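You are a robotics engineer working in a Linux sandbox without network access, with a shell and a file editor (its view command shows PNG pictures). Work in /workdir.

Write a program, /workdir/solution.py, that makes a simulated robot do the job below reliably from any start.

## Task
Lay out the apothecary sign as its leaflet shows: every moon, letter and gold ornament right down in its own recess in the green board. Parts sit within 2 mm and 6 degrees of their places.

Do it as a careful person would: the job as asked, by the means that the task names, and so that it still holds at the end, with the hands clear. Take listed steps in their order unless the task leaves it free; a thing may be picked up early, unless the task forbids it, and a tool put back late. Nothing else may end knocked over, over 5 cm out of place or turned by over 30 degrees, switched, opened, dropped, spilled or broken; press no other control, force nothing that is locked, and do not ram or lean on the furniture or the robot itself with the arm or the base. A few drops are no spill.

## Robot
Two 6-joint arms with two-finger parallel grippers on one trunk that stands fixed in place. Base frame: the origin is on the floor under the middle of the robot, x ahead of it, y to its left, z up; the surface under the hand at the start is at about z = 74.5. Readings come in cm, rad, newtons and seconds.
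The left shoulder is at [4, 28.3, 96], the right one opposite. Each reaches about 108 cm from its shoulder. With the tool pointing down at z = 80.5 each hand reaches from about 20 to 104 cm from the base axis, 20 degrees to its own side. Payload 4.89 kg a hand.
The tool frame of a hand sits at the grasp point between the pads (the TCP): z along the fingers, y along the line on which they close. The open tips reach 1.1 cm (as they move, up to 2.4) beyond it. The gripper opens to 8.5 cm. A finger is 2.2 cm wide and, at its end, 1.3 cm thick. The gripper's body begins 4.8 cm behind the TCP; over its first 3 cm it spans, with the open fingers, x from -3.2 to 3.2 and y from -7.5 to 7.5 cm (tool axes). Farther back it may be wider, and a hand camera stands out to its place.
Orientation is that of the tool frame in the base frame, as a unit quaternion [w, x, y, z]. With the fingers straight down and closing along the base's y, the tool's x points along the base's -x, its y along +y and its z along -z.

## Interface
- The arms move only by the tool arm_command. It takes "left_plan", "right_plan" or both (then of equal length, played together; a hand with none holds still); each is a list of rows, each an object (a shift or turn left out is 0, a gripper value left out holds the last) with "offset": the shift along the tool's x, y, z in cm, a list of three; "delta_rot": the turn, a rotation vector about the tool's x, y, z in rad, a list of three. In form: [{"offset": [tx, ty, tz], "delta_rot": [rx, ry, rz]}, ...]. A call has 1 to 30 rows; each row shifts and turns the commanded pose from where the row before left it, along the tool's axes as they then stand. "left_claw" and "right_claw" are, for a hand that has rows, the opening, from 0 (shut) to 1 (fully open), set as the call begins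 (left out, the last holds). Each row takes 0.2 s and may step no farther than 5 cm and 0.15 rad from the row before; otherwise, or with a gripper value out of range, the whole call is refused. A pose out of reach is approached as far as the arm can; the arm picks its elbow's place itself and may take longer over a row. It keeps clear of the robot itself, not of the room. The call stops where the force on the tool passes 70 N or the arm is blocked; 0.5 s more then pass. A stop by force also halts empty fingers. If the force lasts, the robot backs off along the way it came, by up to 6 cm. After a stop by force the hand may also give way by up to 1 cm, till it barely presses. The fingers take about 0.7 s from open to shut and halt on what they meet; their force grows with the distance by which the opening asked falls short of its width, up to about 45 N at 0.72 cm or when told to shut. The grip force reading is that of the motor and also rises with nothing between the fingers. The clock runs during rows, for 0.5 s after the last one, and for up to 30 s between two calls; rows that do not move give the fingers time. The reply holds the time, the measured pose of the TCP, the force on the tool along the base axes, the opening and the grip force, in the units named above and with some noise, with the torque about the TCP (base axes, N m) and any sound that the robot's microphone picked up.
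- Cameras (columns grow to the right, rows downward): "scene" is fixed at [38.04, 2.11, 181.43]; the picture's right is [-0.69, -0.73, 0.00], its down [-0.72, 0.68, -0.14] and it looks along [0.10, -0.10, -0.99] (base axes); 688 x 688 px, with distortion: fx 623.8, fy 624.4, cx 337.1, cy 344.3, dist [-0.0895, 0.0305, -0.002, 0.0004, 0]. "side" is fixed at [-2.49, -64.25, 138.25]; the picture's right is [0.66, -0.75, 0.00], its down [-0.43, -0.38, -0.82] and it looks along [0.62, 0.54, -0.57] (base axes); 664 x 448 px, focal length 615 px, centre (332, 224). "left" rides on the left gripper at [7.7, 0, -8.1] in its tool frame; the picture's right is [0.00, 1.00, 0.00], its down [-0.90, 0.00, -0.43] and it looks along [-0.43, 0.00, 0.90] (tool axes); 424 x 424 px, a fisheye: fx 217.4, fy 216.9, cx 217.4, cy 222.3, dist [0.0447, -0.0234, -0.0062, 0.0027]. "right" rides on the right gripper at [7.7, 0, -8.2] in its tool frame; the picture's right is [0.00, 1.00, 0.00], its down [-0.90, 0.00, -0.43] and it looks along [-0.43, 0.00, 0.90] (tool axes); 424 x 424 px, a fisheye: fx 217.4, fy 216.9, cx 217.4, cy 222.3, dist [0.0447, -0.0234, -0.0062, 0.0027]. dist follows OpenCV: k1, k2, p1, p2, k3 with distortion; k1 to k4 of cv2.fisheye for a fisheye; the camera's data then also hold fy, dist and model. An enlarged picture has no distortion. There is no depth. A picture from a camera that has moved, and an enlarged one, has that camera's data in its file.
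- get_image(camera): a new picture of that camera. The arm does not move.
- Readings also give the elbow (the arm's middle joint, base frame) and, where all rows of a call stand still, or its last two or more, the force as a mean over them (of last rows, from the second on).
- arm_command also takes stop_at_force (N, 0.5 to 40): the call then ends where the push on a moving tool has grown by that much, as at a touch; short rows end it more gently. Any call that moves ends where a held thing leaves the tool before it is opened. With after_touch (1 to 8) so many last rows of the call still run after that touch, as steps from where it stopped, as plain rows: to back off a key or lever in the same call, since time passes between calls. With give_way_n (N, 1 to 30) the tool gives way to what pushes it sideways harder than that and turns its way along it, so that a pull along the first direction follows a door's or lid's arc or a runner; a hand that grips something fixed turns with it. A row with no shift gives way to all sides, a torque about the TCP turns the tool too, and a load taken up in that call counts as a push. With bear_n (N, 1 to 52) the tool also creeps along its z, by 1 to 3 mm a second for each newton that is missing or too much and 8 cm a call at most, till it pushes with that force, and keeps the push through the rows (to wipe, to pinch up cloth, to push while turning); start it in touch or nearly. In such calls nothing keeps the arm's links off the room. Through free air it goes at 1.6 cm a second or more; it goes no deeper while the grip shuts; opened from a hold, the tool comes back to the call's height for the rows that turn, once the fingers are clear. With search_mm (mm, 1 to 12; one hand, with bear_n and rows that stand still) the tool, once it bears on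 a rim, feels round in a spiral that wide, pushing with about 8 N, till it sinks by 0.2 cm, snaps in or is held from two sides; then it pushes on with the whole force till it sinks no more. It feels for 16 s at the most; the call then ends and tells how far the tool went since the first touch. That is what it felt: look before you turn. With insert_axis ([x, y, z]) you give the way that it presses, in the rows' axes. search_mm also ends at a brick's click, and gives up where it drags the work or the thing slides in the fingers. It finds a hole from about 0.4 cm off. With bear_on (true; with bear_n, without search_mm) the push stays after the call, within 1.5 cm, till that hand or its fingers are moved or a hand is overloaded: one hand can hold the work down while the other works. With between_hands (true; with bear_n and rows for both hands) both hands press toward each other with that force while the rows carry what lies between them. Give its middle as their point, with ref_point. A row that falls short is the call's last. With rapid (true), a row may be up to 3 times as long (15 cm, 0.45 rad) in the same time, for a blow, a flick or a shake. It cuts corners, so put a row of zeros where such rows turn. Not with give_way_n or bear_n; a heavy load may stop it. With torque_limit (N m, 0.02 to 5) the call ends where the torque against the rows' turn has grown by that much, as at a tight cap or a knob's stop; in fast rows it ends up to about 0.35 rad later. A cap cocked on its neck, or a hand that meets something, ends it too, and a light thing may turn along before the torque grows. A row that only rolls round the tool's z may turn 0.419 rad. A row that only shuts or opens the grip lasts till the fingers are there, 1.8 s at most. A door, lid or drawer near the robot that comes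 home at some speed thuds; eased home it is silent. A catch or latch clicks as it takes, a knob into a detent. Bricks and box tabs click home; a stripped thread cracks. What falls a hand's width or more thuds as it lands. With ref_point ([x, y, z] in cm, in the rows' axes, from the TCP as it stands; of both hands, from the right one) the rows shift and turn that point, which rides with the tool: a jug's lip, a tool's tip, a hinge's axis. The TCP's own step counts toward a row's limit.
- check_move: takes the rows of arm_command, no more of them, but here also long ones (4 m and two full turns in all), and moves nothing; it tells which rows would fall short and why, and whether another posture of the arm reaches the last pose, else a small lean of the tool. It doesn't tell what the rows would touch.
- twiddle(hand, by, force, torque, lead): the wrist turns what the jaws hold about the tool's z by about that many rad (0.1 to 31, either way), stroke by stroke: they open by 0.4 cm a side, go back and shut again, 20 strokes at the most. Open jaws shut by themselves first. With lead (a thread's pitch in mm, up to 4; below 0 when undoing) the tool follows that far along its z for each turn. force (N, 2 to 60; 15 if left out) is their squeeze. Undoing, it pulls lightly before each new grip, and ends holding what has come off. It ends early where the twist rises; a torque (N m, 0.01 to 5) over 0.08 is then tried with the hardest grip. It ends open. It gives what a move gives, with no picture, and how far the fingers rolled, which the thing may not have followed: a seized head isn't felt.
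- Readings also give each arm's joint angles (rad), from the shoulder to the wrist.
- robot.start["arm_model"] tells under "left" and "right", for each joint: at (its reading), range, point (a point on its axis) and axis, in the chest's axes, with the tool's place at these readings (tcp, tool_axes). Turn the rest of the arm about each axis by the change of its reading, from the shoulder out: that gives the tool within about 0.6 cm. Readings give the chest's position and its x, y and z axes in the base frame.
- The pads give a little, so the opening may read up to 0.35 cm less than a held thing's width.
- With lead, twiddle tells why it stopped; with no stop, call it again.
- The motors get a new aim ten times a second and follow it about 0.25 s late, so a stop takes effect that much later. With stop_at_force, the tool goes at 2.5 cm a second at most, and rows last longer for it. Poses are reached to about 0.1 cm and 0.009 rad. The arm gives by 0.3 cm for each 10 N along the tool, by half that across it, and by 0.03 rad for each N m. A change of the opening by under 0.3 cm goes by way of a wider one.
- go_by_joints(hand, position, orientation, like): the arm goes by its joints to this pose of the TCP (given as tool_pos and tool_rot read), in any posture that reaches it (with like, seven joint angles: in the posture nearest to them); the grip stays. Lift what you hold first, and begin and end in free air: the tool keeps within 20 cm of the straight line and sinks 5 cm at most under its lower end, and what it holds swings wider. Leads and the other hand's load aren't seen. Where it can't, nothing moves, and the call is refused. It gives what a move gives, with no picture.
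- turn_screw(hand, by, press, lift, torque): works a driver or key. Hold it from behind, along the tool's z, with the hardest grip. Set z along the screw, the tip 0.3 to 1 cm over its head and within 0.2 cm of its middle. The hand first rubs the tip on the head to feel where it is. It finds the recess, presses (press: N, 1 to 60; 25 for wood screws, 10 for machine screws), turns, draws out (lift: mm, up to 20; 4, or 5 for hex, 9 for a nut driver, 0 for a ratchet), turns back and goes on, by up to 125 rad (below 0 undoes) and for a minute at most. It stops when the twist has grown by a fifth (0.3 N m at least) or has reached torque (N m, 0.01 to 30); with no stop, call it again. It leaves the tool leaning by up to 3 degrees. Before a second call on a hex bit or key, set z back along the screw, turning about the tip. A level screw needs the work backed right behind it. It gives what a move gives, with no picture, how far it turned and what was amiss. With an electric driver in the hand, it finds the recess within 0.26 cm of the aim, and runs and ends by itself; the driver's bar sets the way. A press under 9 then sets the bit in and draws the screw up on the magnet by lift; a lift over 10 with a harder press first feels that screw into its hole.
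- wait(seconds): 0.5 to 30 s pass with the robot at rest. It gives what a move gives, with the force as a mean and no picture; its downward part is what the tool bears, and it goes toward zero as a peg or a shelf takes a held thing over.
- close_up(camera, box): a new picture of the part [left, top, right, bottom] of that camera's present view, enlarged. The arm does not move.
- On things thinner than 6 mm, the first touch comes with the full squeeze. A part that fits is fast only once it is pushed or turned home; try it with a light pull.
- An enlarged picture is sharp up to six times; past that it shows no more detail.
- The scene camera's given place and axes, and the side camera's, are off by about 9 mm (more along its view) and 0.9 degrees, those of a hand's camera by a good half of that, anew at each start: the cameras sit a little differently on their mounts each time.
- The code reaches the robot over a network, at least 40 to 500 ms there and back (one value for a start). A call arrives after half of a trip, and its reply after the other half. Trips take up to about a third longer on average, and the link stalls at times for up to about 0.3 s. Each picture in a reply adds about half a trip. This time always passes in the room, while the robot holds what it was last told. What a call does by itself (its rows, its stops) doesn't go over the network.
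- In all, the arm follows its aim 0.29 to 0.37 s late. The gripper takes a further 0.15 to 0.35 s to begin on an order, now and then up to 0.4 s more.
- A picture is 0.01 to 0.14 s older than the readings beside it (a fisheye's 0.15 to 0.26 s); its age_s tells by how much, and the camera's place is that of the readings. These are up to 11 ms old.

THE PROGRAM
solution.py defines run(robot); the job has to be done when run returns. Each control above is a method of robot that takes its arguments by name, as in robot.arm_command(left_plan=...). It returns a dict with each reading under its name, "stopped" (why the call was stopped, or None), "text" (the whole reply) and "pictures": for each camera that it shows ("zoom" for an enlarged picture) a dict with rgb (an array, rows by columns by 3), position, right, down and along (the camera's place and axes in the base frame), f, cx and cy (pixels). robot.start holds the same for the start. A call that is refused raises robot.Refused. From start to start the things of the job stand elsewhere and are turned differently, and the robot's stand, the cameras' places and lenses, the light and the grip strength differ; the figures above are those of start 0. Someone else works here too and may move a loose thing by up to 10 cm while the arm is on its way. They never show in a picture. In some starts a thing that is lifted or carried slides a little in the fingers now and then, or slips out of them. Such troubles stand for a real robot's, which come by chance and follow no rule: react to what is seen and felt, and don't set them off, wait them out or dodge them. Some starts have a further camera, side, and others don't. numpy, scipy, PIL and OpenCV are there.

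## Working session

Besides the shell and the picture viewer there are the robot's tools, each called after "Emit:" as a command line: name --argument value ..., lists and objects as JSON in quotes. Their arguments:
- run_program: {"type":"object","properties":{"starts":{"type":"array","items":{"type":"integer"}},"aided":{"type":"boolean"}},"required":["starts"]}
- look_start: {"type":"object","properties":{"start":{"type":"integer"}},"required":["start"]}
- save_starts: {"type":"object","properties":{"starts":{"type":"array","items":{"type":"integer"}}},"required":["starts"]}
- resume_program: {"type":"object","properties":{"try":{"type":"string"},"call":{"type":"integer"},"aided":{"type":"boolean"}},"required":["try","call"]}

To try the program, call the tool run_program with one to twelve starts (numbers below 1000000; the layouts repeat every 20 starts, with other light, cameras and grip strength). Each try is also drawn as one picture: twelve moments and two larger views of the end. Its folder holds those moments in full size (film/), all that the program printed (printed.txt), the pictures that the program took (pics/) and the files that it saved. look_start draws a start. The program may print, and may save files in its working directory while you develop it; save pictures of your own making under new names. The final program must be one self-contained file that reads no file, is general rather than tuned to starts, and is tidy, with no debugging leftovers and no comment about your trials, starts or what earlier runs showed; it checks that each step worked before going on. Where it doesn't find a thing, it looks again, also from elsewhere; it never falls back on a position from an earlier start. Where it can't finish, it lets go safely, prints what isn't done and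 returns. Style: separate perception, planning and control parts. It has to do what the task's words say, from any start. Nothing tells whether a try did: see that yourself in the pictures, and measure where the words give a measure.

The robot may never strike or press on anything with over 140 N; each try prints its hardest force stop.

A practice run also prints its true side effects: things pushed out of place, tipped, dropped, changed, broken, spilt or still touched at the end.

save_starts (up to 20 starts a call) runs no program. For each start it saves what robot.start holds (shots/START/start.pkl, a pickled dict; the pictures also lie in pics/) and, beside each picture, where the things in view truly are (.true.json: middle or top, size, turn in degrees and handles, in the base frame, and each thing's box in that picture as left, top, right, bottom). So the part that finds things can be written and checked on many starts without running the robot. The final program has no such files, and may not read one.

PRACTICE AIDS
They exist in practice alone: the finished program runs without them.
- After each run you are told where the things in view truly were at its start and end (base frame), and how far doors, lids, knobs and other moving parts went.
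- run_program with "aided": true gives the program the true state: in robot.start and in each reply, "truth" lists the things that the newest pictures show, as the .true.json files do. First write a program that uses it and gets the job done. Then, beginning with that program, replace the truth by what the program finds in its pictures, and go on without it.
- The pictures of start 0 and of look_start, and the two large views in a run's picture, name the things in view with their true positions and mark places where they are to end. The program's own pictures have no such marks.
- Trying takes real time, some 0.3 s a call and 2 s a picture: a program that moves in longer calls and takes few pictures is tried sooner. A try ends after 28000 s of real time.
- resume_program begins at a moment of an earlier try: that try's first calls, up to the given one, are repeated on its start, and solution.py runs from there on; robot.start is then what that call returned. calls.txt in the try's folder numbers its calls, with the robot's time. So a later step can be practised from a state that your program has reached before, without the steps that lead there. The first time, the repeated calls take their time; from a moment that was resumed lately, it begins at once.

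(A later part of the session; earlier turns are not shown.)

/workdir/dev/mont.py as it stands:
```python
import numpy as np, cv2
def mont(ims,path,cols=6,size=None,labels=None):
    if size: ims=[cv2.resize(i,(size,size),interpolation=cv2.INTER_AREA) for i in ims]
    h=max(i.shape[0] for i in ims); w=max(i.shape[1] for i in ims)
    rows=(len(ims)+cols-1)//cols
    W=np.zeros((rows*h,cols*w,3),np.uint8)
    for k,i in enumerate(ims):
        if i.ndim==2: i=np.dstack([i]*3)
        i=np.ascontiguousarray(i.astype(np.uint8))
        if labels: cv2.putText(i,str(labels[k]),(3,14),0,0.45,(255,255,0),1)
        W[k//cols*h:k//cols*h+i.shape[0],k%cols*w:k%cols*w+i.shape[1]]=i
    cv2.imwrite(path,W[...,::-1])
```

```bash
cd /workdir; cat src/30_find.py
```

```text
# ---- Finding things without a first guess ---------------------------------------------


def sweep(picture, stencil_at, yaws):
    """Slide a stencil over a picture at each yaw; gives each place's best score and yaw."""
    stencils, count = [stencil_at(yaw) for yaw in yaws], len(picture)
    size = fft.next_fast_len(count + max(map(len, stencils)) // 2, True)

    def spectrum(square):
        channels = np.moveaxis(np.atleast_3d(square), 2, 0).astype(np.float32, order="C")
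        return fft.fft(fft.rfft(channels, size, axis=2), size, axis=1)

    whole = spectrum(picture)
    best, best_yaw = np.full((count, count), -np.inf, np.float32), np.zeros((count, count))
    for yaw, stencil in zip(yaws, stencils):
        scores = fft.irfft2((whole * spectrum(stencil[::-1, ::-1])).sum(0), (size, size))
        margin = len(stencil) // 2
        scores = scores[margin:margin + count, margin:margin + count]
        best_yaw[scores > best] = yaw
        np.maximum(best, scores, out=best)
    return best, best_yaw


def pose_in(frame, cell, scores, yaws, index):
    """The pose that a cell of a sweep stands for."""
    row, column = (np.array(index) - len(scores) // 2) * cell
    return frame @ level(column, row, 0, yaws[tuple(index)])


def paint(polygons, yaw, half, cell):
    """How much of each cell of a square the turned polygons cover."""
    count = 2 * round(half / cell) + 1
    canvas = np.zeros((4 * count,) * 2, np.uint8)
    turned = [carry(level(0, 0, 0, yaw), p)[:, :2] * 4 / cell + 2 * count - 0.5 for p in polygons]
    cv2.fillPoly(canvas, [np.round(p * 16).astype(np.int32) for p in turned], 255, shift=4)
    return cv2.resize(canvas, (count, count), interpolation=cv2.INTER_AREA) / np.float32(255)


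def find_board(view, around, half, empty):
    """The board, anywhere in a square about a pose on the level of its top; None if unseen."""
    cell = 0.4
    frame = level(*around[:3, 3], 0)

    def relief(shades, seen):
        seen = seen.astype(np.float32)
        mean = blur(shades * seen, 6) / (blur(seen, 6) + 1e-3)
        return blur(np.clip(shades - mean, -0.5, 0.5) * seen, 1)

    def stencil_at(yaw):
        light = [seat.shape.outline + [seat.x, seat.y] for seat in SEATS] + [PRINT_FIELD]
        shades = 0.7 * (paint(light, yaw, 27, cell) - paint([BOARD_OUTLINE], yaw, 27, cell))
        return relief(shades, np.ones_like(shades))

    colours, seen = view.flatten(frame, half, cell)
    picture = relief(np.log(colours.mean(-1) + 10), seen)
    scores, yaws = sweep(picture, stencil_at, np.radians(np.arange(0, 360, 4)))
    guess = pose_in(frame, cell, scores, yaws, np.unravel_index(scores.argmax(), scores.shape))
    fit = align([view], guess, BoardEdges(empty, outline=True), UPRIGHT, 1.2)
    return fit.pose if fit.quality > 0.42 else None


def part_cues(colours, seen, gold):
    """For each cell: its edge (as a doubled angle), the edge's strength, and a wrong colour."""
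    red, yellow = excess(colours, RED, GREEN), excess(colours, GREEN, BLUE)
    if gold:
        tones = np.dstack([red / 0.008, yellow / 0.05])
        wrong = 1 - cv2.dilate(ramp(red, 0.02, 0.06) * ramp(yellow, 0.2, 0.35), np.ones((3, 3)))
    else:
        tones = np.log(colours + 20) / 0.035
        wrong = np.maximum(ramp(np.hypot(red, yellow), 0.1, 0.2), ramp(-colours.mean(-1), -80, -50))
    down, across = np.gradient(tones, axis=(0, 1))
    doubled = ((across + 1j * down) ** 2).sum(-1)
    energy = (across ** 2 + down ** 2).sum(-1)
    edge = doubled / (energy + 1) * seen
    return np.dstack([edge.real, edge.imag, np.abs(edge) * (not gold), wrong]).astype(np.float32)


@lru_cache(2000)
def part_stencil(shape, yaw, cell):
    """Weights for those cues: edges along the outline, and a plain face of the right colour."""
    loops = [shape.outline] + shape.holes
    face = paint(loops, yaw, shape.radius + 2 * cell, cell)
    down, across = np.gradient(blur(face, 0.6))
    edge = (across + 1j * down) ** 2
    core = cv2.distanceTransform(np.uint8(face > 0.5), cv2.DIST_L2, 5) > 2.5 + BEVEL / cell
    edge /= np.abs(edge).sum()
    return np.dstack([edge.real, edge.imag, -0.5 * core / max(core.sum(), 10),
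                      -0.5 * face / face.sum()]).astype(np.float32)


@dataclass(eq=False)
class Part:
    shape: Shape
    pose: np.ndarray
    likeness: float = 1.0  # how much of its outline the picture bears out, up to 1
    view: View = None  # in which it was seen

    def adopt(self, seen):
        self.pose, self.likeness, self.view = seen.pose, seen.likeness, seen.view

    @property
    def merit(self):
        """Ranks rival readings of a spot: a longer outline borne out as well is the better."""
        return (self.likeness - 0.35) * self.shape.perimeter ** 0.5

    def outline(self, step=0.25):
        return carry(self.pose, trace_loops([self.shape.outline], step)[0])

    def brim(self):
        return self.outline() + [0, 0, self.shape.top - BEVEL]

    def body(self):
        return carry(self.pose, self.shape.body)

    def holds(self, point):
        """Whether a point lies within the space that the part takes."""
        point = carry(inverse(self.pose), point)
        return (abs(point[2] - self.shape.height / 2) < 0.8
                and distance_to(hull_of(self.shape.outline), point[:2]) < -0.1)

    def overlaps(self, other):
        if apart(self.pose, other.pose) > self.shape.radius + other.shape.radius:
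            return False
        points = carry(inverse(other.pose), self.outline())[:, :2]
        return (apart(self.pose, other.pose) < 1
                or distance_to(other.shape.outline, points).min() < -0.12)


def face_of(view, shape, pose):
    """The plane of the face that a part shows to a view."""
    return pose @ near_face(shape, view.eye_in(pose)) @ rigid((0, 0, shape.height - BEVEL))


def silhouette(shape, eye):
    """The shape as it shows from over its face: gold walls are of one colour with that."""
    if not shape.gold:
        return shape
    wall = shape.height - shape.foot
    foot = shape.outline + (eye[:2] - shape.outline) * wall / (eye[2] + wall)
    return replace(shape, outline=hull_of(np.concatenate([shape.outline, foot])))


def face_cues(view, shape, face, half, cell):
    cues = part_cues(*view.flatten(face, half, cell), shape.gold)
    if face[2, 2] < 0.7 and not shape.gold:  # a steep face mirrors the colour of the table
        cues[..., 3] = 0
    return cues


def grain(view, shape, plane):
    """The fine pattern of light and shade within a part's outline on a plane."""
    colours, _ = view.flatten(plane, shape.radius, 0.06)
    shades = np.log(colours.mean(-1) + 10)
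    shades = blur(shades, 1) - blur(shades, 4)
    return shades[paint([0.9 * shape.outline], 0, shape.radius, 0.06) > 0.5]


def likeness(view, shape, pose):
    cell = max(0.05, view.pixel_size(pose[:3, 3]))
    face = face_of(view, shape, pose)
    seen = silhouette(shape, view.eye_in(face))
    cues = face_cues(view, shape, face, seen.radius + 2 * cell, cell)
    score = float((cues * part_stencil(seen, 0, cell)).sum())
    if shape.gold:  # it has a relief on top and none underneath
        rough = ramp(np.median(np.abs(grain(view, shape, face))), 0.02, 0.05)
        score -= 0.5 * abs(float(rough) - bool(view.eye_in(pose)[2] > 0))
    return score


def inspect(view, shape, guess, reach):
    """The part of this shape that fits the picture best, near a guess and on its level."""
    pose = align([view], guess, PartEdges(shape), LEVEL, reach).pose
    return Part(shape, pose, likeness(view, shape, pose), view)


def facing_views(views, pose):
    return [view for view in views if view.squareness(pose) > SQUARE_ENOUGH]


def joint_likeness(views, shape, pose):
    """The likeness in all views that see a face of the part; nil unless two of them do."""
    values = [likeness(view, shape, pose) for view in facing_views(views, pose)]
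    return float(np.mean(values)) if len(values) > 1 else 0.0


def triangulate(views, shape, guess, reach):
    """The same with any height and tilt, from pictures that were taken from several sides."""
    facing = facing_views(views, guess) or views
    pose = align(facing, guess, PartEdges(shape), FREE, reach).pose
    return Part(shape, shape.face_up(pose), joint_likeness(views, shape, pose), facing[-1])


def track(part, view, guess):
    """The pose of a known part close to a guess: a plain one's by its edges, a gold one's by
    its relief. None if it is not there."""
    if not part.shape.gold:
        return inspect(view, part.shape, guess, 0.4).pose

    def moved(values):
        return guess @ level(*values[:2], 0, values[2] / part.shape.radius)

    def pattern(view, pose):
        shades = grain(view, part.shape, pose @ rigid((0, 0, part.shape.top)))
        return shades / (np.linalg.norm(shades) + 1e-6)

    known = pattern(part.view, part.pose)
    options = {"initial_simplex": 0.06 * np.eye(4, 3), "xatol": 0.003, "fatol": 0.003}
    best = minimize(lambda values: -known @ pattern(view, moved(values)), np.zeros(3),
                    method="Nelder-Mead", options=options)
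    return moved(best.x) if best.fun < -0.5 else None


def yaws_of(shape):
    return np.arange(0, shape.period or 0.1, 0.4 / shape.radius)


def find_parts(view, frame, half, shapes=SHAPES):
    """All that could be parts standing on the frame's level, in a square about it."""
    cell = SEARCH_CELL
    flat = view.flatten(frame @ rigid((0, 0, 1.2)), half + 4, cell)
    cues = {gold: blur(part_cues(*flat, gold), 0.6) for gold in (False, True)}
    sweeps = {shape: sweep(cues[shape.gold], lambda yaw: part_stencil(shape, yaw, cell),
                           yaws_of(shape)) for shape in shapes}
    rival = maximum_filter(np.max([scores for scores, _ in sweeps.values()], 0), round(2 / cell))
    parts = []
    for shape, (scores, yaws) in sweeps.items():
        peaks = (scores == maximum_filter(scores, round(2 / cell))) & (scores > 0.3)
        for index in np.argwhere(peaks & (scores > 0.75 * rival)):
            guess = pose_in(frame, cell, scores, yaws, index)
            if np.abs((inverse(frame) @ guess)[:2, 3]).max() < half + 1:
                parts += [inspect(view, shape, pose, 0.6 if shape.gold else 0.3)
                          for pose in look_alikes(shape, guess)]
    return parts


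def look_alikes(shape, pose):
    return [pose, pose @ level(0, 0, 0, np.pi)] if shape is S else [pose]


def postures(shape):
    """Tilts that cover all the ways in which a part may lie, most finely on its side."""
    for tilt in np.radians([0, 20, 40, 58, 75, 90] + [105, 122, 140, 160, 180] * (not shape.axis)):
        count = 36 if np.sin(tilt) > 0.99 else max(round(18 * np.sin(tilt)), 1)
        yield from (rigid(turn=turn) for turn in at_height(circle(tilt, count), 0))


def best_on_plane(view, shape, frame, half):
    """The score and the pose of the best match among those parallel to a frame and near it."""
    cell, face = SEARCH_CELL, face_of(view, shape, frame)
    cues = face_cues(view, shape, face, half + shape.radius, cell)

    def stencil_at(yaw):
        return part_stencil(silhouette(shape, view.eye_in(face @ level(0, 0, 0, yaw))), yaw, cell)

    rim = round(shape.radius / cell)
    scores, yaws = (values[rim:-rim, rim:-rim] for values in
                    sweep(blur(cues, 0.6), stencil_at, yaws_of(shape)))
    index = np.unravel_index(scores.argmax(), scores.shape)
    return scores[index], pose_in(frame, cell, scores, yaws, index)


def find_tumbled(views, shape, spot):
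    """Readings of a part that lies near a spot in any posture, from views all round it."""
    guesses = []
    for posture in postures(shape):
        frame = rigid(spot) @ posture @ rigid((0, 0, -shape.height / 2))
        view = max(views, key=lambda view: view.squareness(frame))
        guesses.append((*best_on_plane(view, shape, frame, 2.5), view))
    readings = []
    for _, guess, view in sorted(guesses, key=lambda guess: -guess[0])[:12]:
        ray = guess[:3, 3] - view.eye
        guess = max((rigid(share * ray) @ guess for share in np.linspace(-0.08, 0.08, 13)),
                    key=lambda pose: joint_likeness(views, shape, pose))
        readings += [triangulate(views, shape, pose, 0.6) for pose in look_alikes(shape, guess)]
    return readings


def face_points(shape, step):
    cover = paint([shape.outline] + shape.holes, 0, shape.radius, step)
    return step * (np.argwhere(cover.T > 0.5) - len(cover) // 2)


@lru_cache(None)
def skin(shape, step=0.25):
    """Evenly spread points on a part's wall and faces, and their normals."""
    rim, outward = trace_loops([shape.outline], step)
    face = face_points(shape, step)
    layers = [(at_height(rim, z), at_height(outward, 0))
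              for z in np.arange(step / 2, shape.height, step)]
    layers += [(at_height(face, z), at_height(0 * face, side))
               for z, side in ((0, -1), (shape.height, 1))]
    return tuple(np.concatenate(column) for column in zip(*layers))


class Pallor:
    """In what share of the views each point of the space about a spot is pale. The space that
    other parts take counts as dark."""
    CELL, HALF = 0.12, np.array([36, 36, 20])

    def __init__(self, views, spot, others):
        self.corner = spot - self.CELL * self.HALF
        grid = self.corner + self.CELL * np.moveaxis(np.indices(2 * self.HALF + 1), 0, -1)
        cues = [part_cues(*view.sample(grid.reshape(len(grid), -1, 3)), False) for view in views]
        self.shares = 1 - np.mean([cue[..., 3] for cue in cues], 0).reshape(grid.shape[:3])
        for other in others:
            points = carry(inverse(other.pose), grid)
            near = (self.shares > 0.5) & (np.linalg.norm(points, axis=-1) < other.shape.radius + 2)
            self.shares[near] *= ((distance_to(other.shape.outline, points[near][:, :2]) > 0.1)
                                  | (points[near][:, 2] > other.shape.top + 0.3))
        self.pale = grid[(self.shares > 0.8) & (np.linalg.norm(grid - spot, axis=-1) < 2.5)]

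    def best_place(self, shape, posture):
        """Shift and turn a part in this posture so that most of what faces up is in the pale;
        gives the score and the pose."""
        points, normals = skin(shape)
        weights = ramp(normals @ posture[2, :3], 0.45, 0.85)
        posture = rigid(-carry(posture, np.average(points, 0, weights))) @ posture
        points, weights = carry(posture, points[weights > 0]), weights[weights > 0]
        random = np.random.default_rng(0)
        trials = np.c_[random.choice(self.pale, 400), random.uniform(-np.pi, np.pi, 400)]
        for spread in (0.3, 0.2, 0.12, 0.07, 0.04):
            trials += random.normal(0, spread, trials.shape)
            turns = Rotation.from_euler("z", trials[:, 3:]).as_matrix()
            cells = (turns @ points.T + (trials[:, :3] - self.corner)[..., None]) / self.CELL
            scores = (map_coordinates(self.shares, cells.swapaxes(0, 1), order=1) - 0.65) @ weights
            trials = np.repeat(trials[np.argsort(-scores)[:12]], 16, 0)
        return scores.max(), level(*trials[0]) @ posture


def find_pale(views, shape, spot, others, hints):
    """Readings of a plain part near a spot by the surfaces that it turns up, also if it shows
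    no face; from views all round it. The hints are readings that may be right."""
    pallor, readings = Pallor(views, spot, others), []
    guesses = [pallor.best_place(shape, posture) for posture in postures(shape) if pallor.pale.size]
    guesses = [pose for _, pose in sorted(guesses, key=lambda guess: -guess[0])[:30]]
    for pose in guesses + [hint.pose for hint in hints]:
        for reach in (0.5, 0.25):
            fit = align(views, pose, PaleEdges(shape, pose), FREE, reach)
            pose = fit.pose
        readings.append(Part(shape, shape.face_up(pose), 0.25 + 0.7 * fit.quality, views[-1]))
    return readings


def find_changes(view, before, frame, gold):
    """The spots on a level at which a fixed camera now shows something of a part's colour that
    it did not show before, outside what the view ignores."""
    cell, half = 0.25, 55
    view.usable &= np.abs(np.log((view.rgb + 20) / (before.rgb + 20))).max(-1) > 0.15
    colours, seen = view.flatten(frame, half, cell)
    mask = np.uint8(seen & (part_cues(colours, seen, gold)[..., 3] < 0.5))
    mask = cv2.morphologyEx(mask, cv2.MORPH_OPEN, np.ones((3, 3)))
    _, _, sizes, middles = cv2.connectedComponentsWithStats(cv2.dilate(mask, np.ones((3, 3))))
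    areas = sizes[:, cv2.CC_STAT_AREA] * cell ** 2
    return list(carry(frame, middles[(areas > 2) & (areas < 60)] * cell - half))


def sort_out(candidates, wanted, least=0.6):
    """The best readings that do not overlap, with no more of a shape than are wanted."""
    wanted, parts = list(wanted), []
    for part in sorted(candidates, key=lambda part: -part.merit):
        if part.likeness > least and part.shape in wanted and not any(map(part.overlaps, parts)):
            wanted.remove(part.shape)
            parts.append(part)
    return parts


def find_leaflet(view, table):
    """The leaflet's pose, found by its print, or None."""
    shades = np.array([["#+.".index(mark) for mark in row] for row in LEAFLET_PRINT], float)
    rows, columns = (np.indices(shades.shape) + 0.5).reshape(2, -1)
    spots = carry(LEAFLET_FACE, np.c_[(columns / shades.shape[1] - 0.5) * LEAFLET_WIDTH,
                                      (1 - rows / shades.shape[0]) * LEAFLET_HEIGHT])
    shades = (shades.ravel() - shades.mean()) / shades.std()
    blurred = copy(view)
    blurred.rgb = blur(view.rgb, 0.6 / view.pixel_size(np.array([80, 0, table])))

    def best_of(xs, ys, yaws):
        places = np.stack(np.meshgrid(xs, ys, [table]), -1).reshape(-1, 3)
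        found = []
        for yaw in yaws:
            colours, seen = blurred.sample(places[:, None] + carry(level(0, 0, 0, yaw), spots))
            light = colours.mean(-1) * seen
            light -= seen * (light.sum(1) / (seen.sum(1) + 1))[:, None]
            scores = (light * shades).mean(1) / (light.std(1) + 3)
            found.append((scores.max(), *places[scores.argmax(), :2], yaw))
        return max(found)

    _, x, y, yaw = best_of(np.arange(55, 110, 2), np.arange(-45, 46, 2), np.arange(-2.3, -0.8, 0.1))
    steps = np.linspace(-1, 1, 13)
    score, x, y, yaw = best_of(x + 2 * steps, y + 2 * steps, yaw + 0.1 * steps)
    return level(x, y, table, yaw) if score > 0.45 else None
```

```bash
cd /workdir; cat dev/rl.py; cat dev/show.py; ls runs/034_start226/pics | grep -E "^(0?25[0-9]|0?30[01]|76[0-9])" | head -20; grep -h "  board " runs/03[2-4]_*/printed.txt | sed -E 's/.* q([0-9.]+) n.*/\1/' | sort | uniq -c
```

```text
# run log access: pictures by call number
from t5 import *
import re,sol
np.set_printoptions(suppress=True,precision=2,linewidth=200)
class Run:
    def __init__(s,name):
        s.dir='runs/'+name
        calls=[int(l.split()[0]) for l in open(s.dir+'/calls.txt') if 'close_up' in l or 'get_image' in l]
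        pics=sorted([f for f in glob.glob(s.dir+'/pics/*.png') if '/000_' not in f],key=lambda f:int(f.split('/')[-1].split('_')[0]))
        s.pic=dict(zip(calls,pics)); s.lines=[l.rstrip() for l in open(s.dir+'/printed.txt') if l.startswith('[')]
    def view(s,n,err=np.eye(4)): return View(load(s.pic[n]),err)
def P(t):
    m=re.search(r'\((\S+) (\S+) (\S+) y(\S+) t(\S+)\)',t); x,y,z,a,_=map(float,m.groups()); return level(x,y,z,np.radians(a))
def pp(T): return '(%.2f %.2f %.2f y%.1f t%.1f)'%(*T[:3,3],np.degrees(yaw_of(T)),np.degrees(tilt_of(T)))
BY={s.name:s for s in SHAPES}

def cams(run):
    out={}
    for l in run.lines:
        m=re.match(r'\[\d+\] CAM (\w+) (\[\[.*?\]\]) (\[\[.*\]\])',l)
        if m: out[m.group(1)]=np.array(eval(m.group(2)))
    return out
def measures(run,key=''):
    C=cams(run)
    for l in run.lines:
        m=re.match(r'\[(\d+)\]   measure (left|right) (.*?) \(',l)
        if m and key in l:
            n=int(m.group(1)); yield n,BY[m.group(3)],P(l),[run.view(k,C[m.group(2)]) for k in (n-2,n)]
from rl import *
# show.py size cols run:call,call ...
size,cols=int(sys.argv[1]),int(sys.argv[2]); ims=[];lab=[]
for a in sys.argv[3:]:
    n,c=a.split(':'); r=Run(n)
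    for k in c.split(','):
        k=max(x for x in r.pic if x<=int(k)); ims.append(cv2.imread(r.pic[k])[...,::-1]); lab.append(k)
from mont import mont
mont(ims,'/tmp/m.png',cols,size,lab)
254_zoom.json
254_zoom.png
257_zoom.json
257_zoom.png
760_zoom.json
760_zoom.png
764_zoom.json
764_zoom.png
768_zoom.json
768_zoom.png
      1 0.55
      1 0.56
      1 0.57
      1 0.58
      1 0.59
      3 0.60
      2 0.61
      9 0.62
     13 0.63
     15 0.64
     19 0.65
     21 0.66
     37 0.67
     42 0.68
     36 0.69
     36 0.70
     40 0.71
     31 0.72
     32 0.73
     35 0.74
     31 0.75
     26 0.76
     26 0.77
     14 0.78
     21 0.79
     15 0.80
     21 0.81
     11 0.82
     16 0.83
      7 0.84
      2 0.85
```

```bash
cd /workdir; grep -n "CAM" runs/034_start226/printed.txt | cut -c1-200; python3 dev/show.py 450 3 034_start226:256,281,300,240,676,767; grep -E "  board |BOARD" runs/034_start226/printed.txt | head -30
```

```text
10:[34] CAM left [[0.999967, -0.007906, 0.001718, -0.143067], [0.007895, 0.99995, 0.006152, -0.193027], [-0.001766, -0.006138, 0.99998, -0.054435], [0.0, 0.0, 0.0, 1.0]] [[0.001213, 0.902961, 0.429722
11:[34] CAM right [[0.999935, -0.008606, -0.007418, 0.098746], [0.008601, 0.999963, -0.000794, 0.407517], [0.007425, 0.00073, 0.999972, -0.800989], [0.0, 0.0, 0.0, 1.0]] [[0.001304, 0.902547, 0.430588
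12:[34] CAM scene [[0.999858, 0.007308, -0.015155, 0.630527], [-0.00732, 0.999973, -0.000696, -0.357977], [0.015149, 0.000807, 0.999885, -0.372235], [0.0, 0.0, 0.0, 1.0]] [[1.0, 0.0, 0.0, 0.0], [0.0, 
[52]   board (50.32 4.92 75.63 y-91.2 t0.0) q0.63 n558 d [-0.3 -0.0]
[71]   board (50.28 4.91 75.63 y-91.2 t0.0) q0.68 n434 d [-0.3 -0.1]
[92]   board (50.24 4.78 75.63 y-91.2 t0.0) q0.80 n311 d [-0.5 -1.4]
[144]   board (50.32 4.81 75.63 y-91.3 t0.0) q0.83 n348 d [0.5 0.4]
[169]   board (50.39 4.90 75.63 y-91.3 t0.0) q0.67 n414 d [0.7 1.0]
[190]   board (50.31 4.88 75.63 y-91.2 t0.0) q0.75 n477 d [-0.7 -0.4]
[216]   board (50.34 4.94 75.63 y-91.5 t0.0) q0.55 n310 d [-0.4 0.7]
[236]   board (50.32 4.87 75.63 y-91.1 t0.0) q0.71 n378 d [-0.6 -0.7]
[256]   BOARD GONE (50.30 4.91 75.63 y-91.4 t0.0) q0.54 n323 d [-0.5 0.4]
[281]   board (50.40 4.86 75.63 y-91.4 t0.0) q0.57 n348 d [0.5 -0.7]
[300]   BOARD GONE (50.23 4.91 75.63 y-91.4 t0.0) q0.49 n292 d [-1.7 0.6]
[324]   BOARD GONE (50.26 4.90 75.63 y-91.4 t0.0) q0.50 n294 d [-0.9 -0.2]
[350]   BOARD GONE (50.26 4.91 75.63 y-91.4 t0.0) q0.49 n292 d [-0.9 -0.1]
[374]   BOARD GONE (50.25 4.93 75.63 y-91.4 t0.0) q0.50 n295 d [-1.0 0.0]
[399]   BOARD GONE (50.28 4.91 75.63 y-91.1 t0.0) q0.50 n285 d [-0.5 -0.2]
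[423]   BOARD GONE (50.26 4.93 75.63 y-91.4 t0.0) q0.50 n283 d [-1.0 0.1]
[448]   BOARD GONE (50.25 4.91 75.63 y-91.4 t0.0) q0.49 n286 d [-1.1 -0.2]
[473]   BOARD GONE (50.25 4.91 75.63 y-91.4 t0.0) q0.51 n272 d [-1.0 -0.1]
[498]   BOARD GONE (50.26 4.92 75.63 y-91.4 t0.0) q0.52 n297 d [-0.9 -0.0]
[523]   BOARD GONE (50.26 4.93 75.63 y-91.4 t0.0) q0.50 n289 d [-1.0 0.1]
[547]   board (50.33 4.87 75.63 y-91.2 t0.0) q0.69 n353 d [-0.2 -0.6]
[566]   board (50.31 4.81 75.63 y-91.2 t0.0) q0.69 n251 d [-0.2 -0.6]
[586]   board (50.36 4.81 75.63 y-90.9 t0.0) q0.71 n166 d [-0.0 -0.1]
[606]   BOARD GONE (50.37 4.95 75.63 y-91.4 t0.0) q0.52 n245 d [0.2 1.0]
[631]   board (50.25 4.83 75.63 y-91.4 t0.0) q0.60 n297 d [-1.1 -0.9]
[652]   board (50.28 4.91 75.63 y-91.4 t0.0) q0.72 n103 d [0.4 0.8]
[676]   BOARD GONE (50.14 4.94 75.63 y-91.7 t0.0) q0.54 n96 d [-1.0 0.1]
[701]   board (50.26 4.86 75.63 y-91.6 t0.0) q0.74 n92 d [-0.7 -0.8]
[736]   board (50.31 4.80 75.63 y-91.0 t0.0) q0.70 n97 d [1.7 0.0]
[767]   BOARD GONE (50.25 4.92 75.63 y-91.2 t0.0) q0.50 n81 d [-0.6 0.4]
```

View /tmp/m.png

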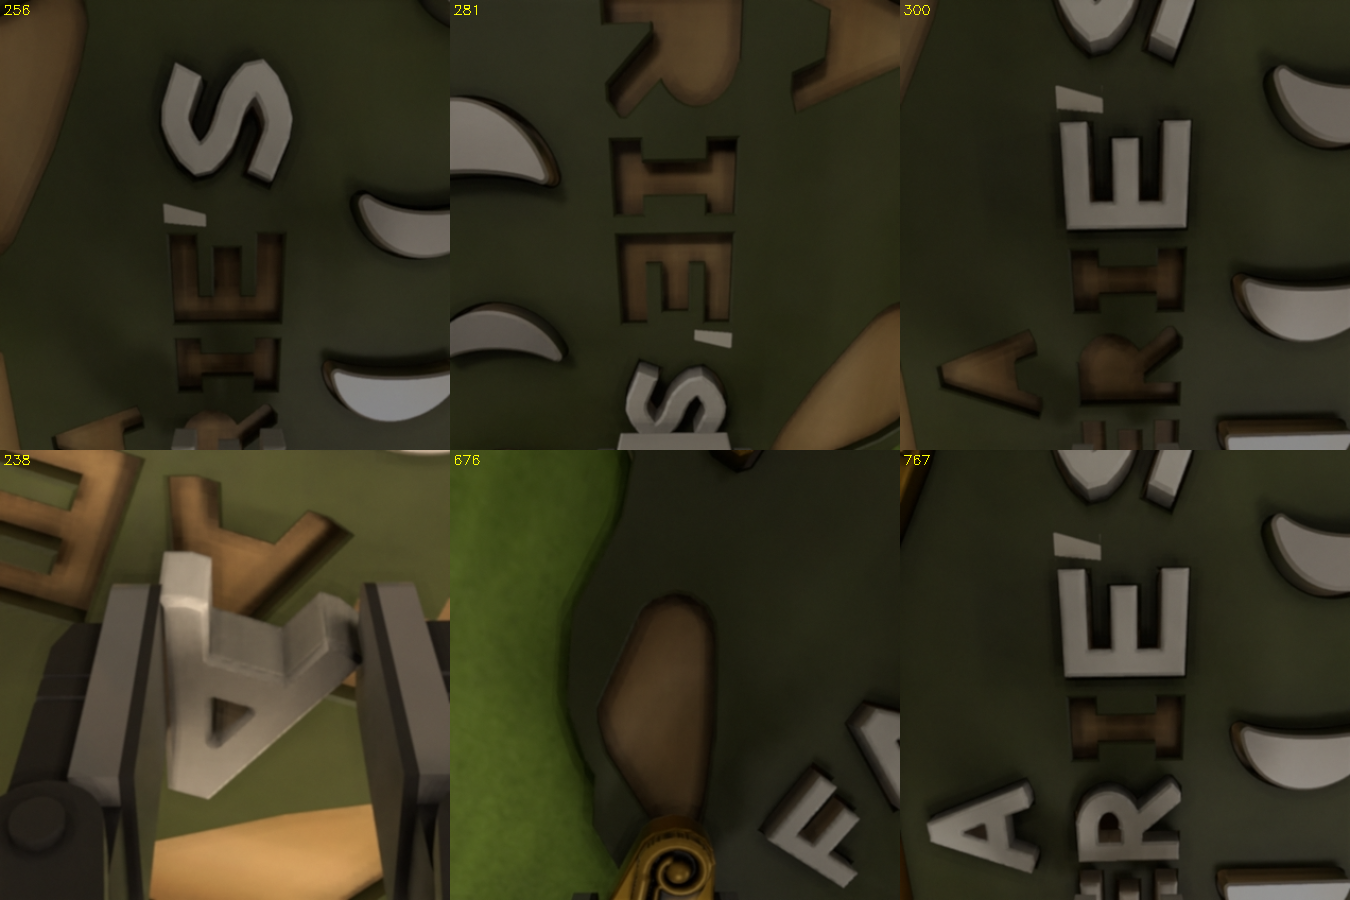

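```bash
cd /workdir; cat src/50_control.py; cat dev/debug.py; ls dev
```

```text
# ======================================================================================
# Control
# ======================================================================================

FLIP = rigid(turn=(0, np.pi, 0))  # from a hand's frame to its tool frame, and back
ROWS_PER_CALL = 30
POSE_SCATTER = 0.035  # with which the arm reaches a commanded pose


class Camera:
    def __init__(self, robot, name):
        self.robot, self.name = robot, name
        self.lens = robot.start["pictures"][name]
        self.error = np.eye(4)

    def whole(self):
        return View(self.robot.get_image(camera=self.name)["pictures"][self.name], self.error)

    def close_up(self, spot, radius, reported=None):
        """An enlarged view of a level disc; the whole view if the disc is out of it."""
        pose = (camera_pose(self.lens) if reported is None else reported) @ self.error
        pixels = to_pixels(self.lens, carry(inverse(pose), spot + at_height(circle(radius), 0)))
        size = np.array(self.lens["rgb"].shape[1::-1])
        low, high = np.clip(pixels.min(0), 0, size), np.clip(pixels.max(0) + 1, 0, size)
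        if (high - low).min() < 20:
            return self.whole()
        reply = self.robot.close_up(camera=self.name, box=[int(edge) for edge in (*low, *high)])
        return View(reply["pictures"]["zoom"], self.error)


class Hand:
    """One arm. Rows are relative to the commanded pose, which is followed here as the aim."""

    def __init__(self, robot, side):
        self.robot, self.side, self.reply = robot, side, robot.start
        self.bias = np.zeros(3)  # what the readings lack to agree with the pictures' data
        self.camera = Camera(robot, side)
        self.mount = inverse(self.pose) @ camera_pose(self.camera.lens)
        self.aim, self.aim_variance = self.pose, 0.2 ** 2
        self.stopped = False  # whether something cut its last motion short

    def reading(self, name):
        return self.reply[f"{self.side}_{name}"]

    @property
    def pose(self):
        w, x, y, z = self.reading("tool_rot")
        turn = Rotation.from_quat([x, y, z, w]).as_rotvec()
        return rigid(self.reading("tool_pos") + self.bias, turn) @ FLIP

    @property
    def opening(self):
        return float(self.reading("gripper_width"))

    @property
    def force(self):
        return np.array(self.reply.get(f"{self.side}_mean force", self.reading("ft_force")))

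    def pose_in(self, view):
        """The pose as a picture's data give it, which is finer than the readings."""
        return view.reported @ inverse(self.mount)

    def learn_mount(self, poses, views):
        """Tell the camera's place from the readings' bias, by views at several turns."""
        cameras = [view.reported for view in views]
        terms = np.concatenate([np.c_[camera[:3, :3], -np.eye(3, 2)] for camera in cameras])
        gaps = np.concatenate([pose[:3, 3] - camera[:3, 3] for pose, camera in zip(poses, cameras)])
        solution = np.linalg.lstsq(terms, gaps, rcond=None)[0]
        turns = [(inverse(camera) @ pose)[:3, :3] for pose, camera in zip(poses, cameras)]
        self.mount = inverse(rigid(solution[:3], Rotation.from_matrix(turns).mean().as_rotvec()))
        self.bias[:2] += solution[3:]
        self.aim = rigid((*solution[3:], 0)) @ self.aim

    def look(self, spot, radius):
        return self.camera.close_up(np.asarray(spot), radius, self.pose @ self.mount)

    def look_past(self, spot, radius, held=np.zeros((0, 3))):
        """A view without what the gripper, and points of a held part in its frame, hide."""
        view = self.look(spot, radius)
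        wide = self.opening / 2 + FINGER_THICKNESS + 0.3
        corners = np.array([(-1.4, wide, -2.7), (1.4, wide, -2.7), (-2.2, wide + 3, 1),
                            (-3.5, 7.5, 4.8), (3.5, 7.5, 4.8)])
        hiding = np.concatenate([corners, corners * [1, -1, 1], held])
        view.ignore(carry(self.pose_in(view), hiding))
        return view

    def command(self, rows, opening=None, **options):
        if opening is not None:
            options[f"{self.side}_claw"] = float(np.clip(opening / FULL_OPENING, 0, 1))
        self.reply = self.robot.arm_command(**{f"{self.side}_plan": rows}, **options)
        return not self.reply["stopped"]

    def follow(self, poses, opening=None, **options):
        """Go through these poses. True if nothing stopped the hand; it is at rest either way."""
        steps = [inverse(a @ FLIP) @ b @ FLIP for a, b in zip([self.aim] + poses, poses)]
        rows = [{"offset": step[:3, 3].tolist(), "delta_rot": turn_of(step).tolist()}
                for step in steps]
        self.stopped = not all(self.command(rows[first:first + ROWS_PER_CALL], opening, **options)
                               for first in range(0, len(rows), ROWS_PER_CALL))
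        if self.stopped:
            self.reply = self.robot.wait(seconds=0.6)
        return not self.stopped

    def move(self, *stops, pace=4.0, opening=None, **options):
        """Go through free air, coming to rest at each stop. True if the hand got there."""
        poses = []
        for start, stop in zip((self.aim,) + stops, stops):
            poses += between(self.side, start, stop, pace) + [stop] * 2
        free = self.follow(poses, opening, **options)
        miss = inverse(stops[-1]) @ self.pose
        error = max(np.linalg.norm(miss[:3, 3]), 17 * np.linalg.norm(turn_of(miss)))
        if not free or error > 0.5:
            self.aim, self.aim_variance = self.pose, 0.1 ** 2
            return free and error < 1
        self.aim_variance += (0.002 * apart(self.aim, stops[-1])) ** 2 + 0.01 ** 2
        trust = self.aim_variance / (self.aim_variance + POSE_SCATTER ** 2)
        self.aim = stops[-1] @ rigid(trust * miss[:3, 3], 0.25 * turn_of(miss))
        self.aim_variance *= 1 - trust
        return True

    def advance(self, goal, force, pace):
        """Go straight to a pose nearby, or till something resists. True if nothing did."""
        way = (goal - self.aim)[:3, 3]
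        poses = between(self.side, self.aim, goal, pace) + [goal] * 3
        free = self.follow(poses, stop_at_force=force)
        short = 0 if free else (goal - self.pose)[:3, 3] @ way / (way @ way + 1e-9)
        self.aim = rigid(-short * way) @ goal
        return free

    def lower(self, z, force, pace):
        return self.advance(lifted_to(self.aim, z), force, pace)

    def wipe(self, shift, force):
        """Go sideways while pressing down with this force."""
        poses = between(self.side, self.aim, rigid(shift) @ self.aim, 0.25)
        self.follow([self.aim] * 4 + poses, bear_n=force)
        self.aim, self.aim_variance = self.pose, 0.2 ** 2

    def rise(self, z):
        """Go straight up to this height, if the hand is below it. True if it got there."""
        return self.aim[2, 3] > z - 0.1 or self.move(lifted_to(self.aim, z), pace=1.5)

    def retreat(self, back, z):
        """Draw the fingers back to a pose nearby, then go up to this height."""
        self.move(back, lifted_to(back, max(z, back[2, 3])), pace=1.5)

    def grip(self, opening):
        self.command([{}] * 6, opening)


# ---------------- development logging ----------------
import time as _time, traceback as _tb
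np.set_printoptions(suppress=True, precision=2, linewidth=200)
_LIMIT=1100
def _p(T): return 'None' if T is None else '(%.2f %.2f %.2f y%.1f t%.1f)'%(*T[:3,3],np.degrees(yaw_of(T)),np.degrees(tilt_of(T)))
def _v(a,k=1): return '['+' '.join('%.1f'%(x*k) for x in a)+']'
_n=[0]
def _log(*a): print('[%d]'%_n[0],*a)
def _wrap(owner,name,after,before=None):
    f=owner[name] if isinstance(owner,dict) else getattr(owner,name)
    def g(*a,**k):
        if before: before(*a,**k)
        r=f(*a,**k)
        try: after(r,*a,**k)
        except Exception as e: print('logfail',name,repr(e))
        return r
    if isinstance(owner,dict): owner[name]=g
    else: setattr(owner,name,g)
_G=globals(); _S={}
_wrap(_G,'calibrate',lambda r,*a:_log('calib',r[0][:3,3].round(3),(turn_of(r[0])*57.3).round(2),_p(r[1]),round(r[2],3)))
_wrap(Job,'calibrate_cameras',lambda r,j:[_log('CAM',k,c.error.round(6).tolist(),m.round(6).tolist()) for k,c,m in [(s,h.camera,h.mount) for s,h in j.hands.items()]+[('scene',j.scene,np.eye(4))]])
_wrap(Hand,'learn_mount',lambda r,h,*a:_log('mount',h.mount[:3,3],h.bias))
_wrap(_G,'find_leaflet',lambda r,*a:_log('leaflet',_p(r)))
_wrap(_G,'find_board',lambda r,*a:_log('find_board',_p(r),'q%.2f'%_S['fit'][0].quality))
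_wrap(_G,'free_spot',lambda r,*a:_log('  free_spot',_p(r)))
def _plan(j,p,s,r): _log('PLAN',p.shape.name,_p(p.pose),'%s g%s w%.2f o%.2f m%.2f s%.2f %s'%(r.side,_p(r.grasp.pose),r.grasp.width,r.opening,r.grasp.merit,r.score,('ASIDE' if r.grasp.up else 'ROLL ASIDE') if r.place is None else ''))
_wrap(Job,'drag',lambda r,j,h,p:_log('DRAG',p.shape.name,_p(_S['dr']),'->',_p(p.pose)),lambda j,h,p:_S.update(dr=p.pose))
_wrap(Job,'touch',lambda r,j,h,p:_log('  touch %.1f'%(r*10),_v(h.force)))
_wrap(Hand,'wipe',lambda r,h,*a:_log('  wipe',_p(h.pose),_v(h.force)))
_wrap(_G,'minimize',lambda r,*a,**k:_S.update(part=Part(None,None,-r.fun)))
_wrap(Job,'survey',lambda r,j:_log('SURVEY',len(j.table.loose),[(p.shape.name[-6:],round(p.likeness,2)) for p in j.table.loose if p.likeness<0.8]))
_wrap(Job,'check_hold',lambda r,j:_log('  hold' if r else '  SLID hold',_p(j.hold.pose),'l%.2f'%_S['part'].likeness,'d',_v(j.hold.pose[:2,3]-_S['h'][:2,3],10),'%.1f'%np.degrees(wrap(yaw_of(j.hold.pose)-yaw_of(_S['h']))),'w',j.hold.hand.opening,j.hold.hand.reading('gripper_force')),lambda j:_S.update(h=j.hold.pose.copy()))
_wrap(Job,'pick',lambda r,j,p,s,pl:r or _log('  PICK FAILED w',j.hands[pl.side].opening),_plan)
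_wrap(Job,'convey',lambda r,j,*a:r or _log('  LOST'))
_wrap(Job,'locate',lambda r,j,h,p,v:(r and apart(p.pose,_S['lp'])<.6) or _log('  LOCATE',r,h.side,p.shape.name,_p(_S['lp']),'->',_p(p.pose)),lambda j,h,p,v:_S.update(lp=p.pose))
_wrap(_G,'find_tumbled',lambda r,v,s,spot:_log('  tumbled',s.name,len(v),spot,*['%s %.2f'%(_p(x.pose),x.likeness) for x in sorted(r,key=lambda x:-x.likeness)[:3]]))
_wrap(_G,'find_pale',lambda r,v,s,*a:_log('  pale',*['%s %.2f'%(_p(x.pose),x.likeness) for x in sorted(r,key=lambda x:-x.likeness)[:2]]))
_wrap(Job,'examine',lambda r,j,p,s:_log('  EXAMINE',r,j.nearer_hand(rigid(s)).side,p.shape.name,s,_p(p.pose)),lambda *a:_S.update(tri=[]))
_wrap(_G,'find_changes',lambda r,*a:_log('  changes',*[_v(x[:2]) for x in r]))
_wrap(Job,'measure',lambda r,j,h,p:_log('  measure' if r else '  MEASURE FAILED',h.side,p.shape.name,_p(p.pose),'d',_v((p.pose-_S['m'])[:3,3],10),'l',*['%.2f'%l for l in sorted(_S['tri'])[-2:]]),lambda j,h,p:_S.update(m=p.pose.copy(),tri=[]))
_wrap(_G,'triangulate',lambda r,*a,**k:_S['tri'].append(r.likeness))
_wrap(Job,'put_down',lambda r,j,*a:_log('  PUT DOWN'))
_wrap(Job,'insert',lambda r,*a:r or _log('  INSERT FAILED'))
_wrap(Job,'accept',lambda r,j,h,s,p:(r or j.table.on_board(p)) and _log('  seated' if r else '  NOT SEATED'))
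_wrap(Job,'review',lambda r,j:_log('review',_p(j.table.board),[s.shape.name for s in j.table.empty],' '.join('%.2f/%.1f'%x for x in _S['rev'][-17:])),lambda j:_S.update(rev=[]))
_wrap(_G,'inspect',lambda r,v,s,g,*a,**k:(_S.update(part=r),_S.setdefault('rev',[]).append((r.likeness,10*apart(r.pose,g)))))
_wrap(_G,'align',lambda r,*a:_S.update(fit=(r,a[1])))
_wrap(Job,'sight_recess',lambda r,j,s:_log('  board' if r else '  BOARD GONE',_p(_S['fit'][0].pose),'q%.2f n%d'%(_S['fit'][0].quality,len(_S['fit'][0].points)),'d',_v((_S['fit'][0].pose@s.pose-_S['fit'][1]@s.pose)[:2,3],10)))
_wrap(Hand,'advance',lambda r,h,g,force,pace:(force>6 or (not r and force==4)) and _log('  lower' if r else '  TOUCH',force,_v((h.pose-h.aim)[:2,3],10),'short %.1f'%((h.pose-g)[2,3]*10),_v(h.force)))
_wrap(Hand,'command',lambda r,h,*a,**k:r or 'as much as was asked' in h.reply['stopped'] or _S.update(stop=h.reply['stopped']) or _log('  STOP',h.reply['stopped'][:62],'w',h.opening,_p(h.pose)))
_wrap(Hand,'move',lambda r,h,*s,**k:r or 'left the tool' in _S.pop('stop','') or _log('  MOVE MISSED',_p(s[-1]),_p(h.pose)))
_wrap(Hand,'grip',lambda r,h,o:max(abs(h.pose[2,3]-_S['gz']),abs(h.pose[2,3]-h.aim[2,3])/2)>0.07 and _log('  GRIP z-aim %.1f -> %.1f'%((_S['gz']-h.aim[2,3])*10,(h.pose[2,3]-h.aim[2,3])*10),'w',h.opening,_v(h.force)),lambda h,o:_S.update(gz=h.pose[2,3]))
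class _Over(BaseException): pass
class _Counted:
    def __init__(s,r): s._r=r
    def __getattr__(s,k):
        v=getattr(s._r,k)
        if k in('arm_command','close_up','get_image','wait','check_move'):
            def g(**a):
                _n[0]+=1
                if _n[0]>_LIMIT: raise _Over()
                r=v(**a); _S['truth']=r.get('truth') or _S.get('truth'); return r
            return g
        return v
_wrap(_G,'eased',lambda r,*a:_log('  EASED',_p(r)))
_jdo=[None]
_run=run
def run(robot):
    t=_time.process_time(); d=Job.do
    def do(j):
        try: d(j)
        except Exception: print(_tb.format_exc()[-1200:]); raise
    Job.do=do
    try: _run(_Counted(robot))
    except _Over: print('OVER')
    except Exception: print(_tb.format_exc()[-1200:])
    print('cpu',round(_time.process_time()-t)); print('\n'.join(['.'*2100]))
board1.py
board2.py
board3.py
brief.sh
build.sh
cal0.pkl
cal1.pkl
cam.py
debug.py
drop.py
ed.py
ends.py
expA.py
expB.py
film.py
flip.py
gather.py
gs.py
io_.py
lib0.py
lit.py
mk.sh
mkdrop.sh
mkres.py
mkresume.py
mktumble.sh
mont.py
odd.py
p1.py
parts1.py
parts2.py
poses5.pkl
r1.py
res19.py
resume_head.py
rl.py
samples.py
shapes.pkl
show.py
side.py
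sol.py
t1.py
t10.py
t11.py
t12.py
t13.py
t14.py
t15.py
t16.py
t17.py
t18.py
t19.py
t2.py
t20.py
t21.py
t22.py
t23.py
t24.py
t25.py
t26.py
t27.py
t28.py
t29.py
t3.py
t30.py
t31.py
t32.py
t33.py
t34.py
t35.py
t36.py
t37.py
t38.py
t39.py
t4.py
t40.py
t41.py
t42.py
t5.py
t6.py
t7.py
t8.py
t9.py
thin.py
tumble.py
```

```bash
cd /workdir; ls runs/034_start226; cat dev/t5.py | head -30; sed -n 1,200p src/10_kit.py | grep -n "SEATS\|class \|def " ; grep -n "class Table" -A60 src/40_plan.py
```

```text
calls.txt
film
film.png
pics
printed.txt
solution.py
from t4 import *
GS=[CREST,LEFT_SCROLL,RIGHT_SCROLL]
def draw(view,pose,model,scale=1,col=(255,0,0),im=None):
    if im is None: im=cv2.resize(np.asarray(view.lens['rgb']),None,fx=scale,fy=scale,interpolation=cv2.INTER_CUBIC)
    pts=model.seen_from(carry(inverse(pose),view.eye))[0]; uv=view.project(carry(pose,pts))
    for u in np.round((uv+.5)*scale-.5).astype(int):
        if 0<=u[0]<im.shape[1] and 0<=u[1]<im.shape[0]: im[u[1],u[0]]=col
    return im
def crop(view,im,pose,scale,half):
    u=((view.project(pose[:3,3]+[0,0,.6])+.5)*scale); return cv2.getRectSubPix(im,(2*half,2*half),(float(u[0]),float(u[1])))
if __name__=='__main__':
  ims=[];lab=[]
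  for s in map(int,sys.argv[1:]):
    fs=sorted(glob.glob(f'runs/006_start{s}/pics/*.png')); zs=[View(load(f)) for f in fs if 'zoom' in f]; C=[]
    for v,(x,y) in zip(zs,[(x,y) for x in(45,79) for y in(-45,-15,15,45)]):
        for c in find_parts(v,level(x,y,74.5,0),17,GS): c.v=v; C.append(c)
    for p in sort_out(C,GS,0.0):
        ims.append(crop(p.v,draw(p.v,p.pose,PartEdges(p.shape),2.5,(255,0,255)),p.pose,2.5,150)); lab.append(f'{s} {p.shape.name} {p.likeness:.2f}')
        print(lab[-1],[(c.shape.name[:6],round(c.likeness,2)) for c in C if c.overlaps(p)])
  mont(ims,'pics/m1.png',cols=6,labels=lab)
24:def rigid(shift=(0, 0, 0), turn=(0, 0, 0)):
32:def level(x, y, z, yaw):
36:def raised(pose, by):
40:def lifted_to(pose, z):
44:def levelled(pose, z=None):
49:def turn_of(pose):
53:def yaw_of(pose):
57:def tilt_of(pose, axis=2):
62:def wrap(angle):
66:def inverse(pose):
70:def at_height(points, z):
74:def carry(pose, points):
82:def apart(a, b):
87:def circle(radius, count=16):
92:def trace(starts, ends, step):
104:def trace_loops(loops, step):
108:def hull_of(points):
112:def distance_to(polygon, points):
134:def points_of(text):
138:def moon_outline(phase, radius=2.2, tip=0.19, scale=200):
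154:class Shape:
164:    def sunk(self):
169:    def height(self):
174:    def top(self):
179:    def body(self):
184:    def centre(self):
191:    def tipping(self):
196:    def radius(self):
200:    def perimeter(self):
35:class Table:
36-    """What is known of the things on the table."""
37-    board: np.ndarray
38-    leaflet: np.ndarray = None
39-    loose: list = field(default_factory=list)
40-    filled: list = field(default_factory=list)
41-    brushed: set = field(default_factory=set)
42-    extent: np.ndarray = None  # a polygon that is surely on the table
43-
44-    @property
45-    def height(self):
46-        return self.board[2, 3] - BOARD_THICKNESS
47-
48-    @property
49-    def empty(self):
50-        return [seat for seat in SEATS if seat not in self.filled]
51-
52-    @property
53-    def parts(self):
54-        return self.loose + [Part(seat.shape, self.board @ seat.pose) for seat in self.filled]
55-
56-    def over_board(self, points, by=0):
57-        """Which of these points lie over the board, this far inside its outline."""
58-        return distance_to(BOARD_OUTLINE, carry(inverse(self.board), points)[:, :2]) < -by
59-
60-    def on_board(self, part):
61-        return self.over_board(part.outline(), 0.2).any()
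62-
63-    def support(self, part):
64-        """The height of the table or of the board's top if a part lies level on it, else None."""
65-        z = self.board[2, 3] if self.on_board(part) else self.height
66-        leans = tilt_of(part.pose) > 0.07 or any(
67-            other.shape is not part.shape and part.overlaps(other) for other in self.loose)
68-        return z if abs(part.pose[2, 3] - z) < 0.17 and not leans else None
69-
70-    def lies_flat(self, part):
71-        """Whether a part rests on the table itself."""
72-        return self.support(part) == self.height
73-
74-    def stance(self, part):
75-        """The pose by which to take a part, without a tilt too slight to be sure of."""
76-        if tilt_of(part.pose) > SLIGHT_TILT:
77-            return part.pose
78-        return levelled(part.pose, self.support(part))
79-
80-    def protrusion(self, seat, part):
81-        """By how much a part, as seen, stands too high in this seat; endless if not in it."""
82-        miss = inverse(self.board @ seat.pose) @ part.pose
83-        laps = 2 * np.pi / part.shape.period if part.shape.period else 0
84-        if (part.shape is not seat.shape or apart(miss, np.eye(4)) > 0.4 or abs(miss[2, 3]) > 0.5
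85-                or abs(wrap(laps * yaw_of(miss))) > 0.15 * laps or tilt_of(miss) > 0.4):
86-            return np.inf
87-        return carry(miss, part.shape.outline)[:, 2].max()
88-
89-    def unexplained(self, readings, part):
90-        """Those readings of a part that cannot be of another known one, nor in the ground."""
91-        def above_ground(points):
92-            floor = self.height + (BOARD_THICKNESS - RECESS_DEPTH) * self.over_board(points, 0.3)
93-            return (points[:, 2] > floor - 0.35).all()
94-
95-        return [seen for seen in readings if above_ground(carry(seen.pose, skin(seen.shape)[0]))
```

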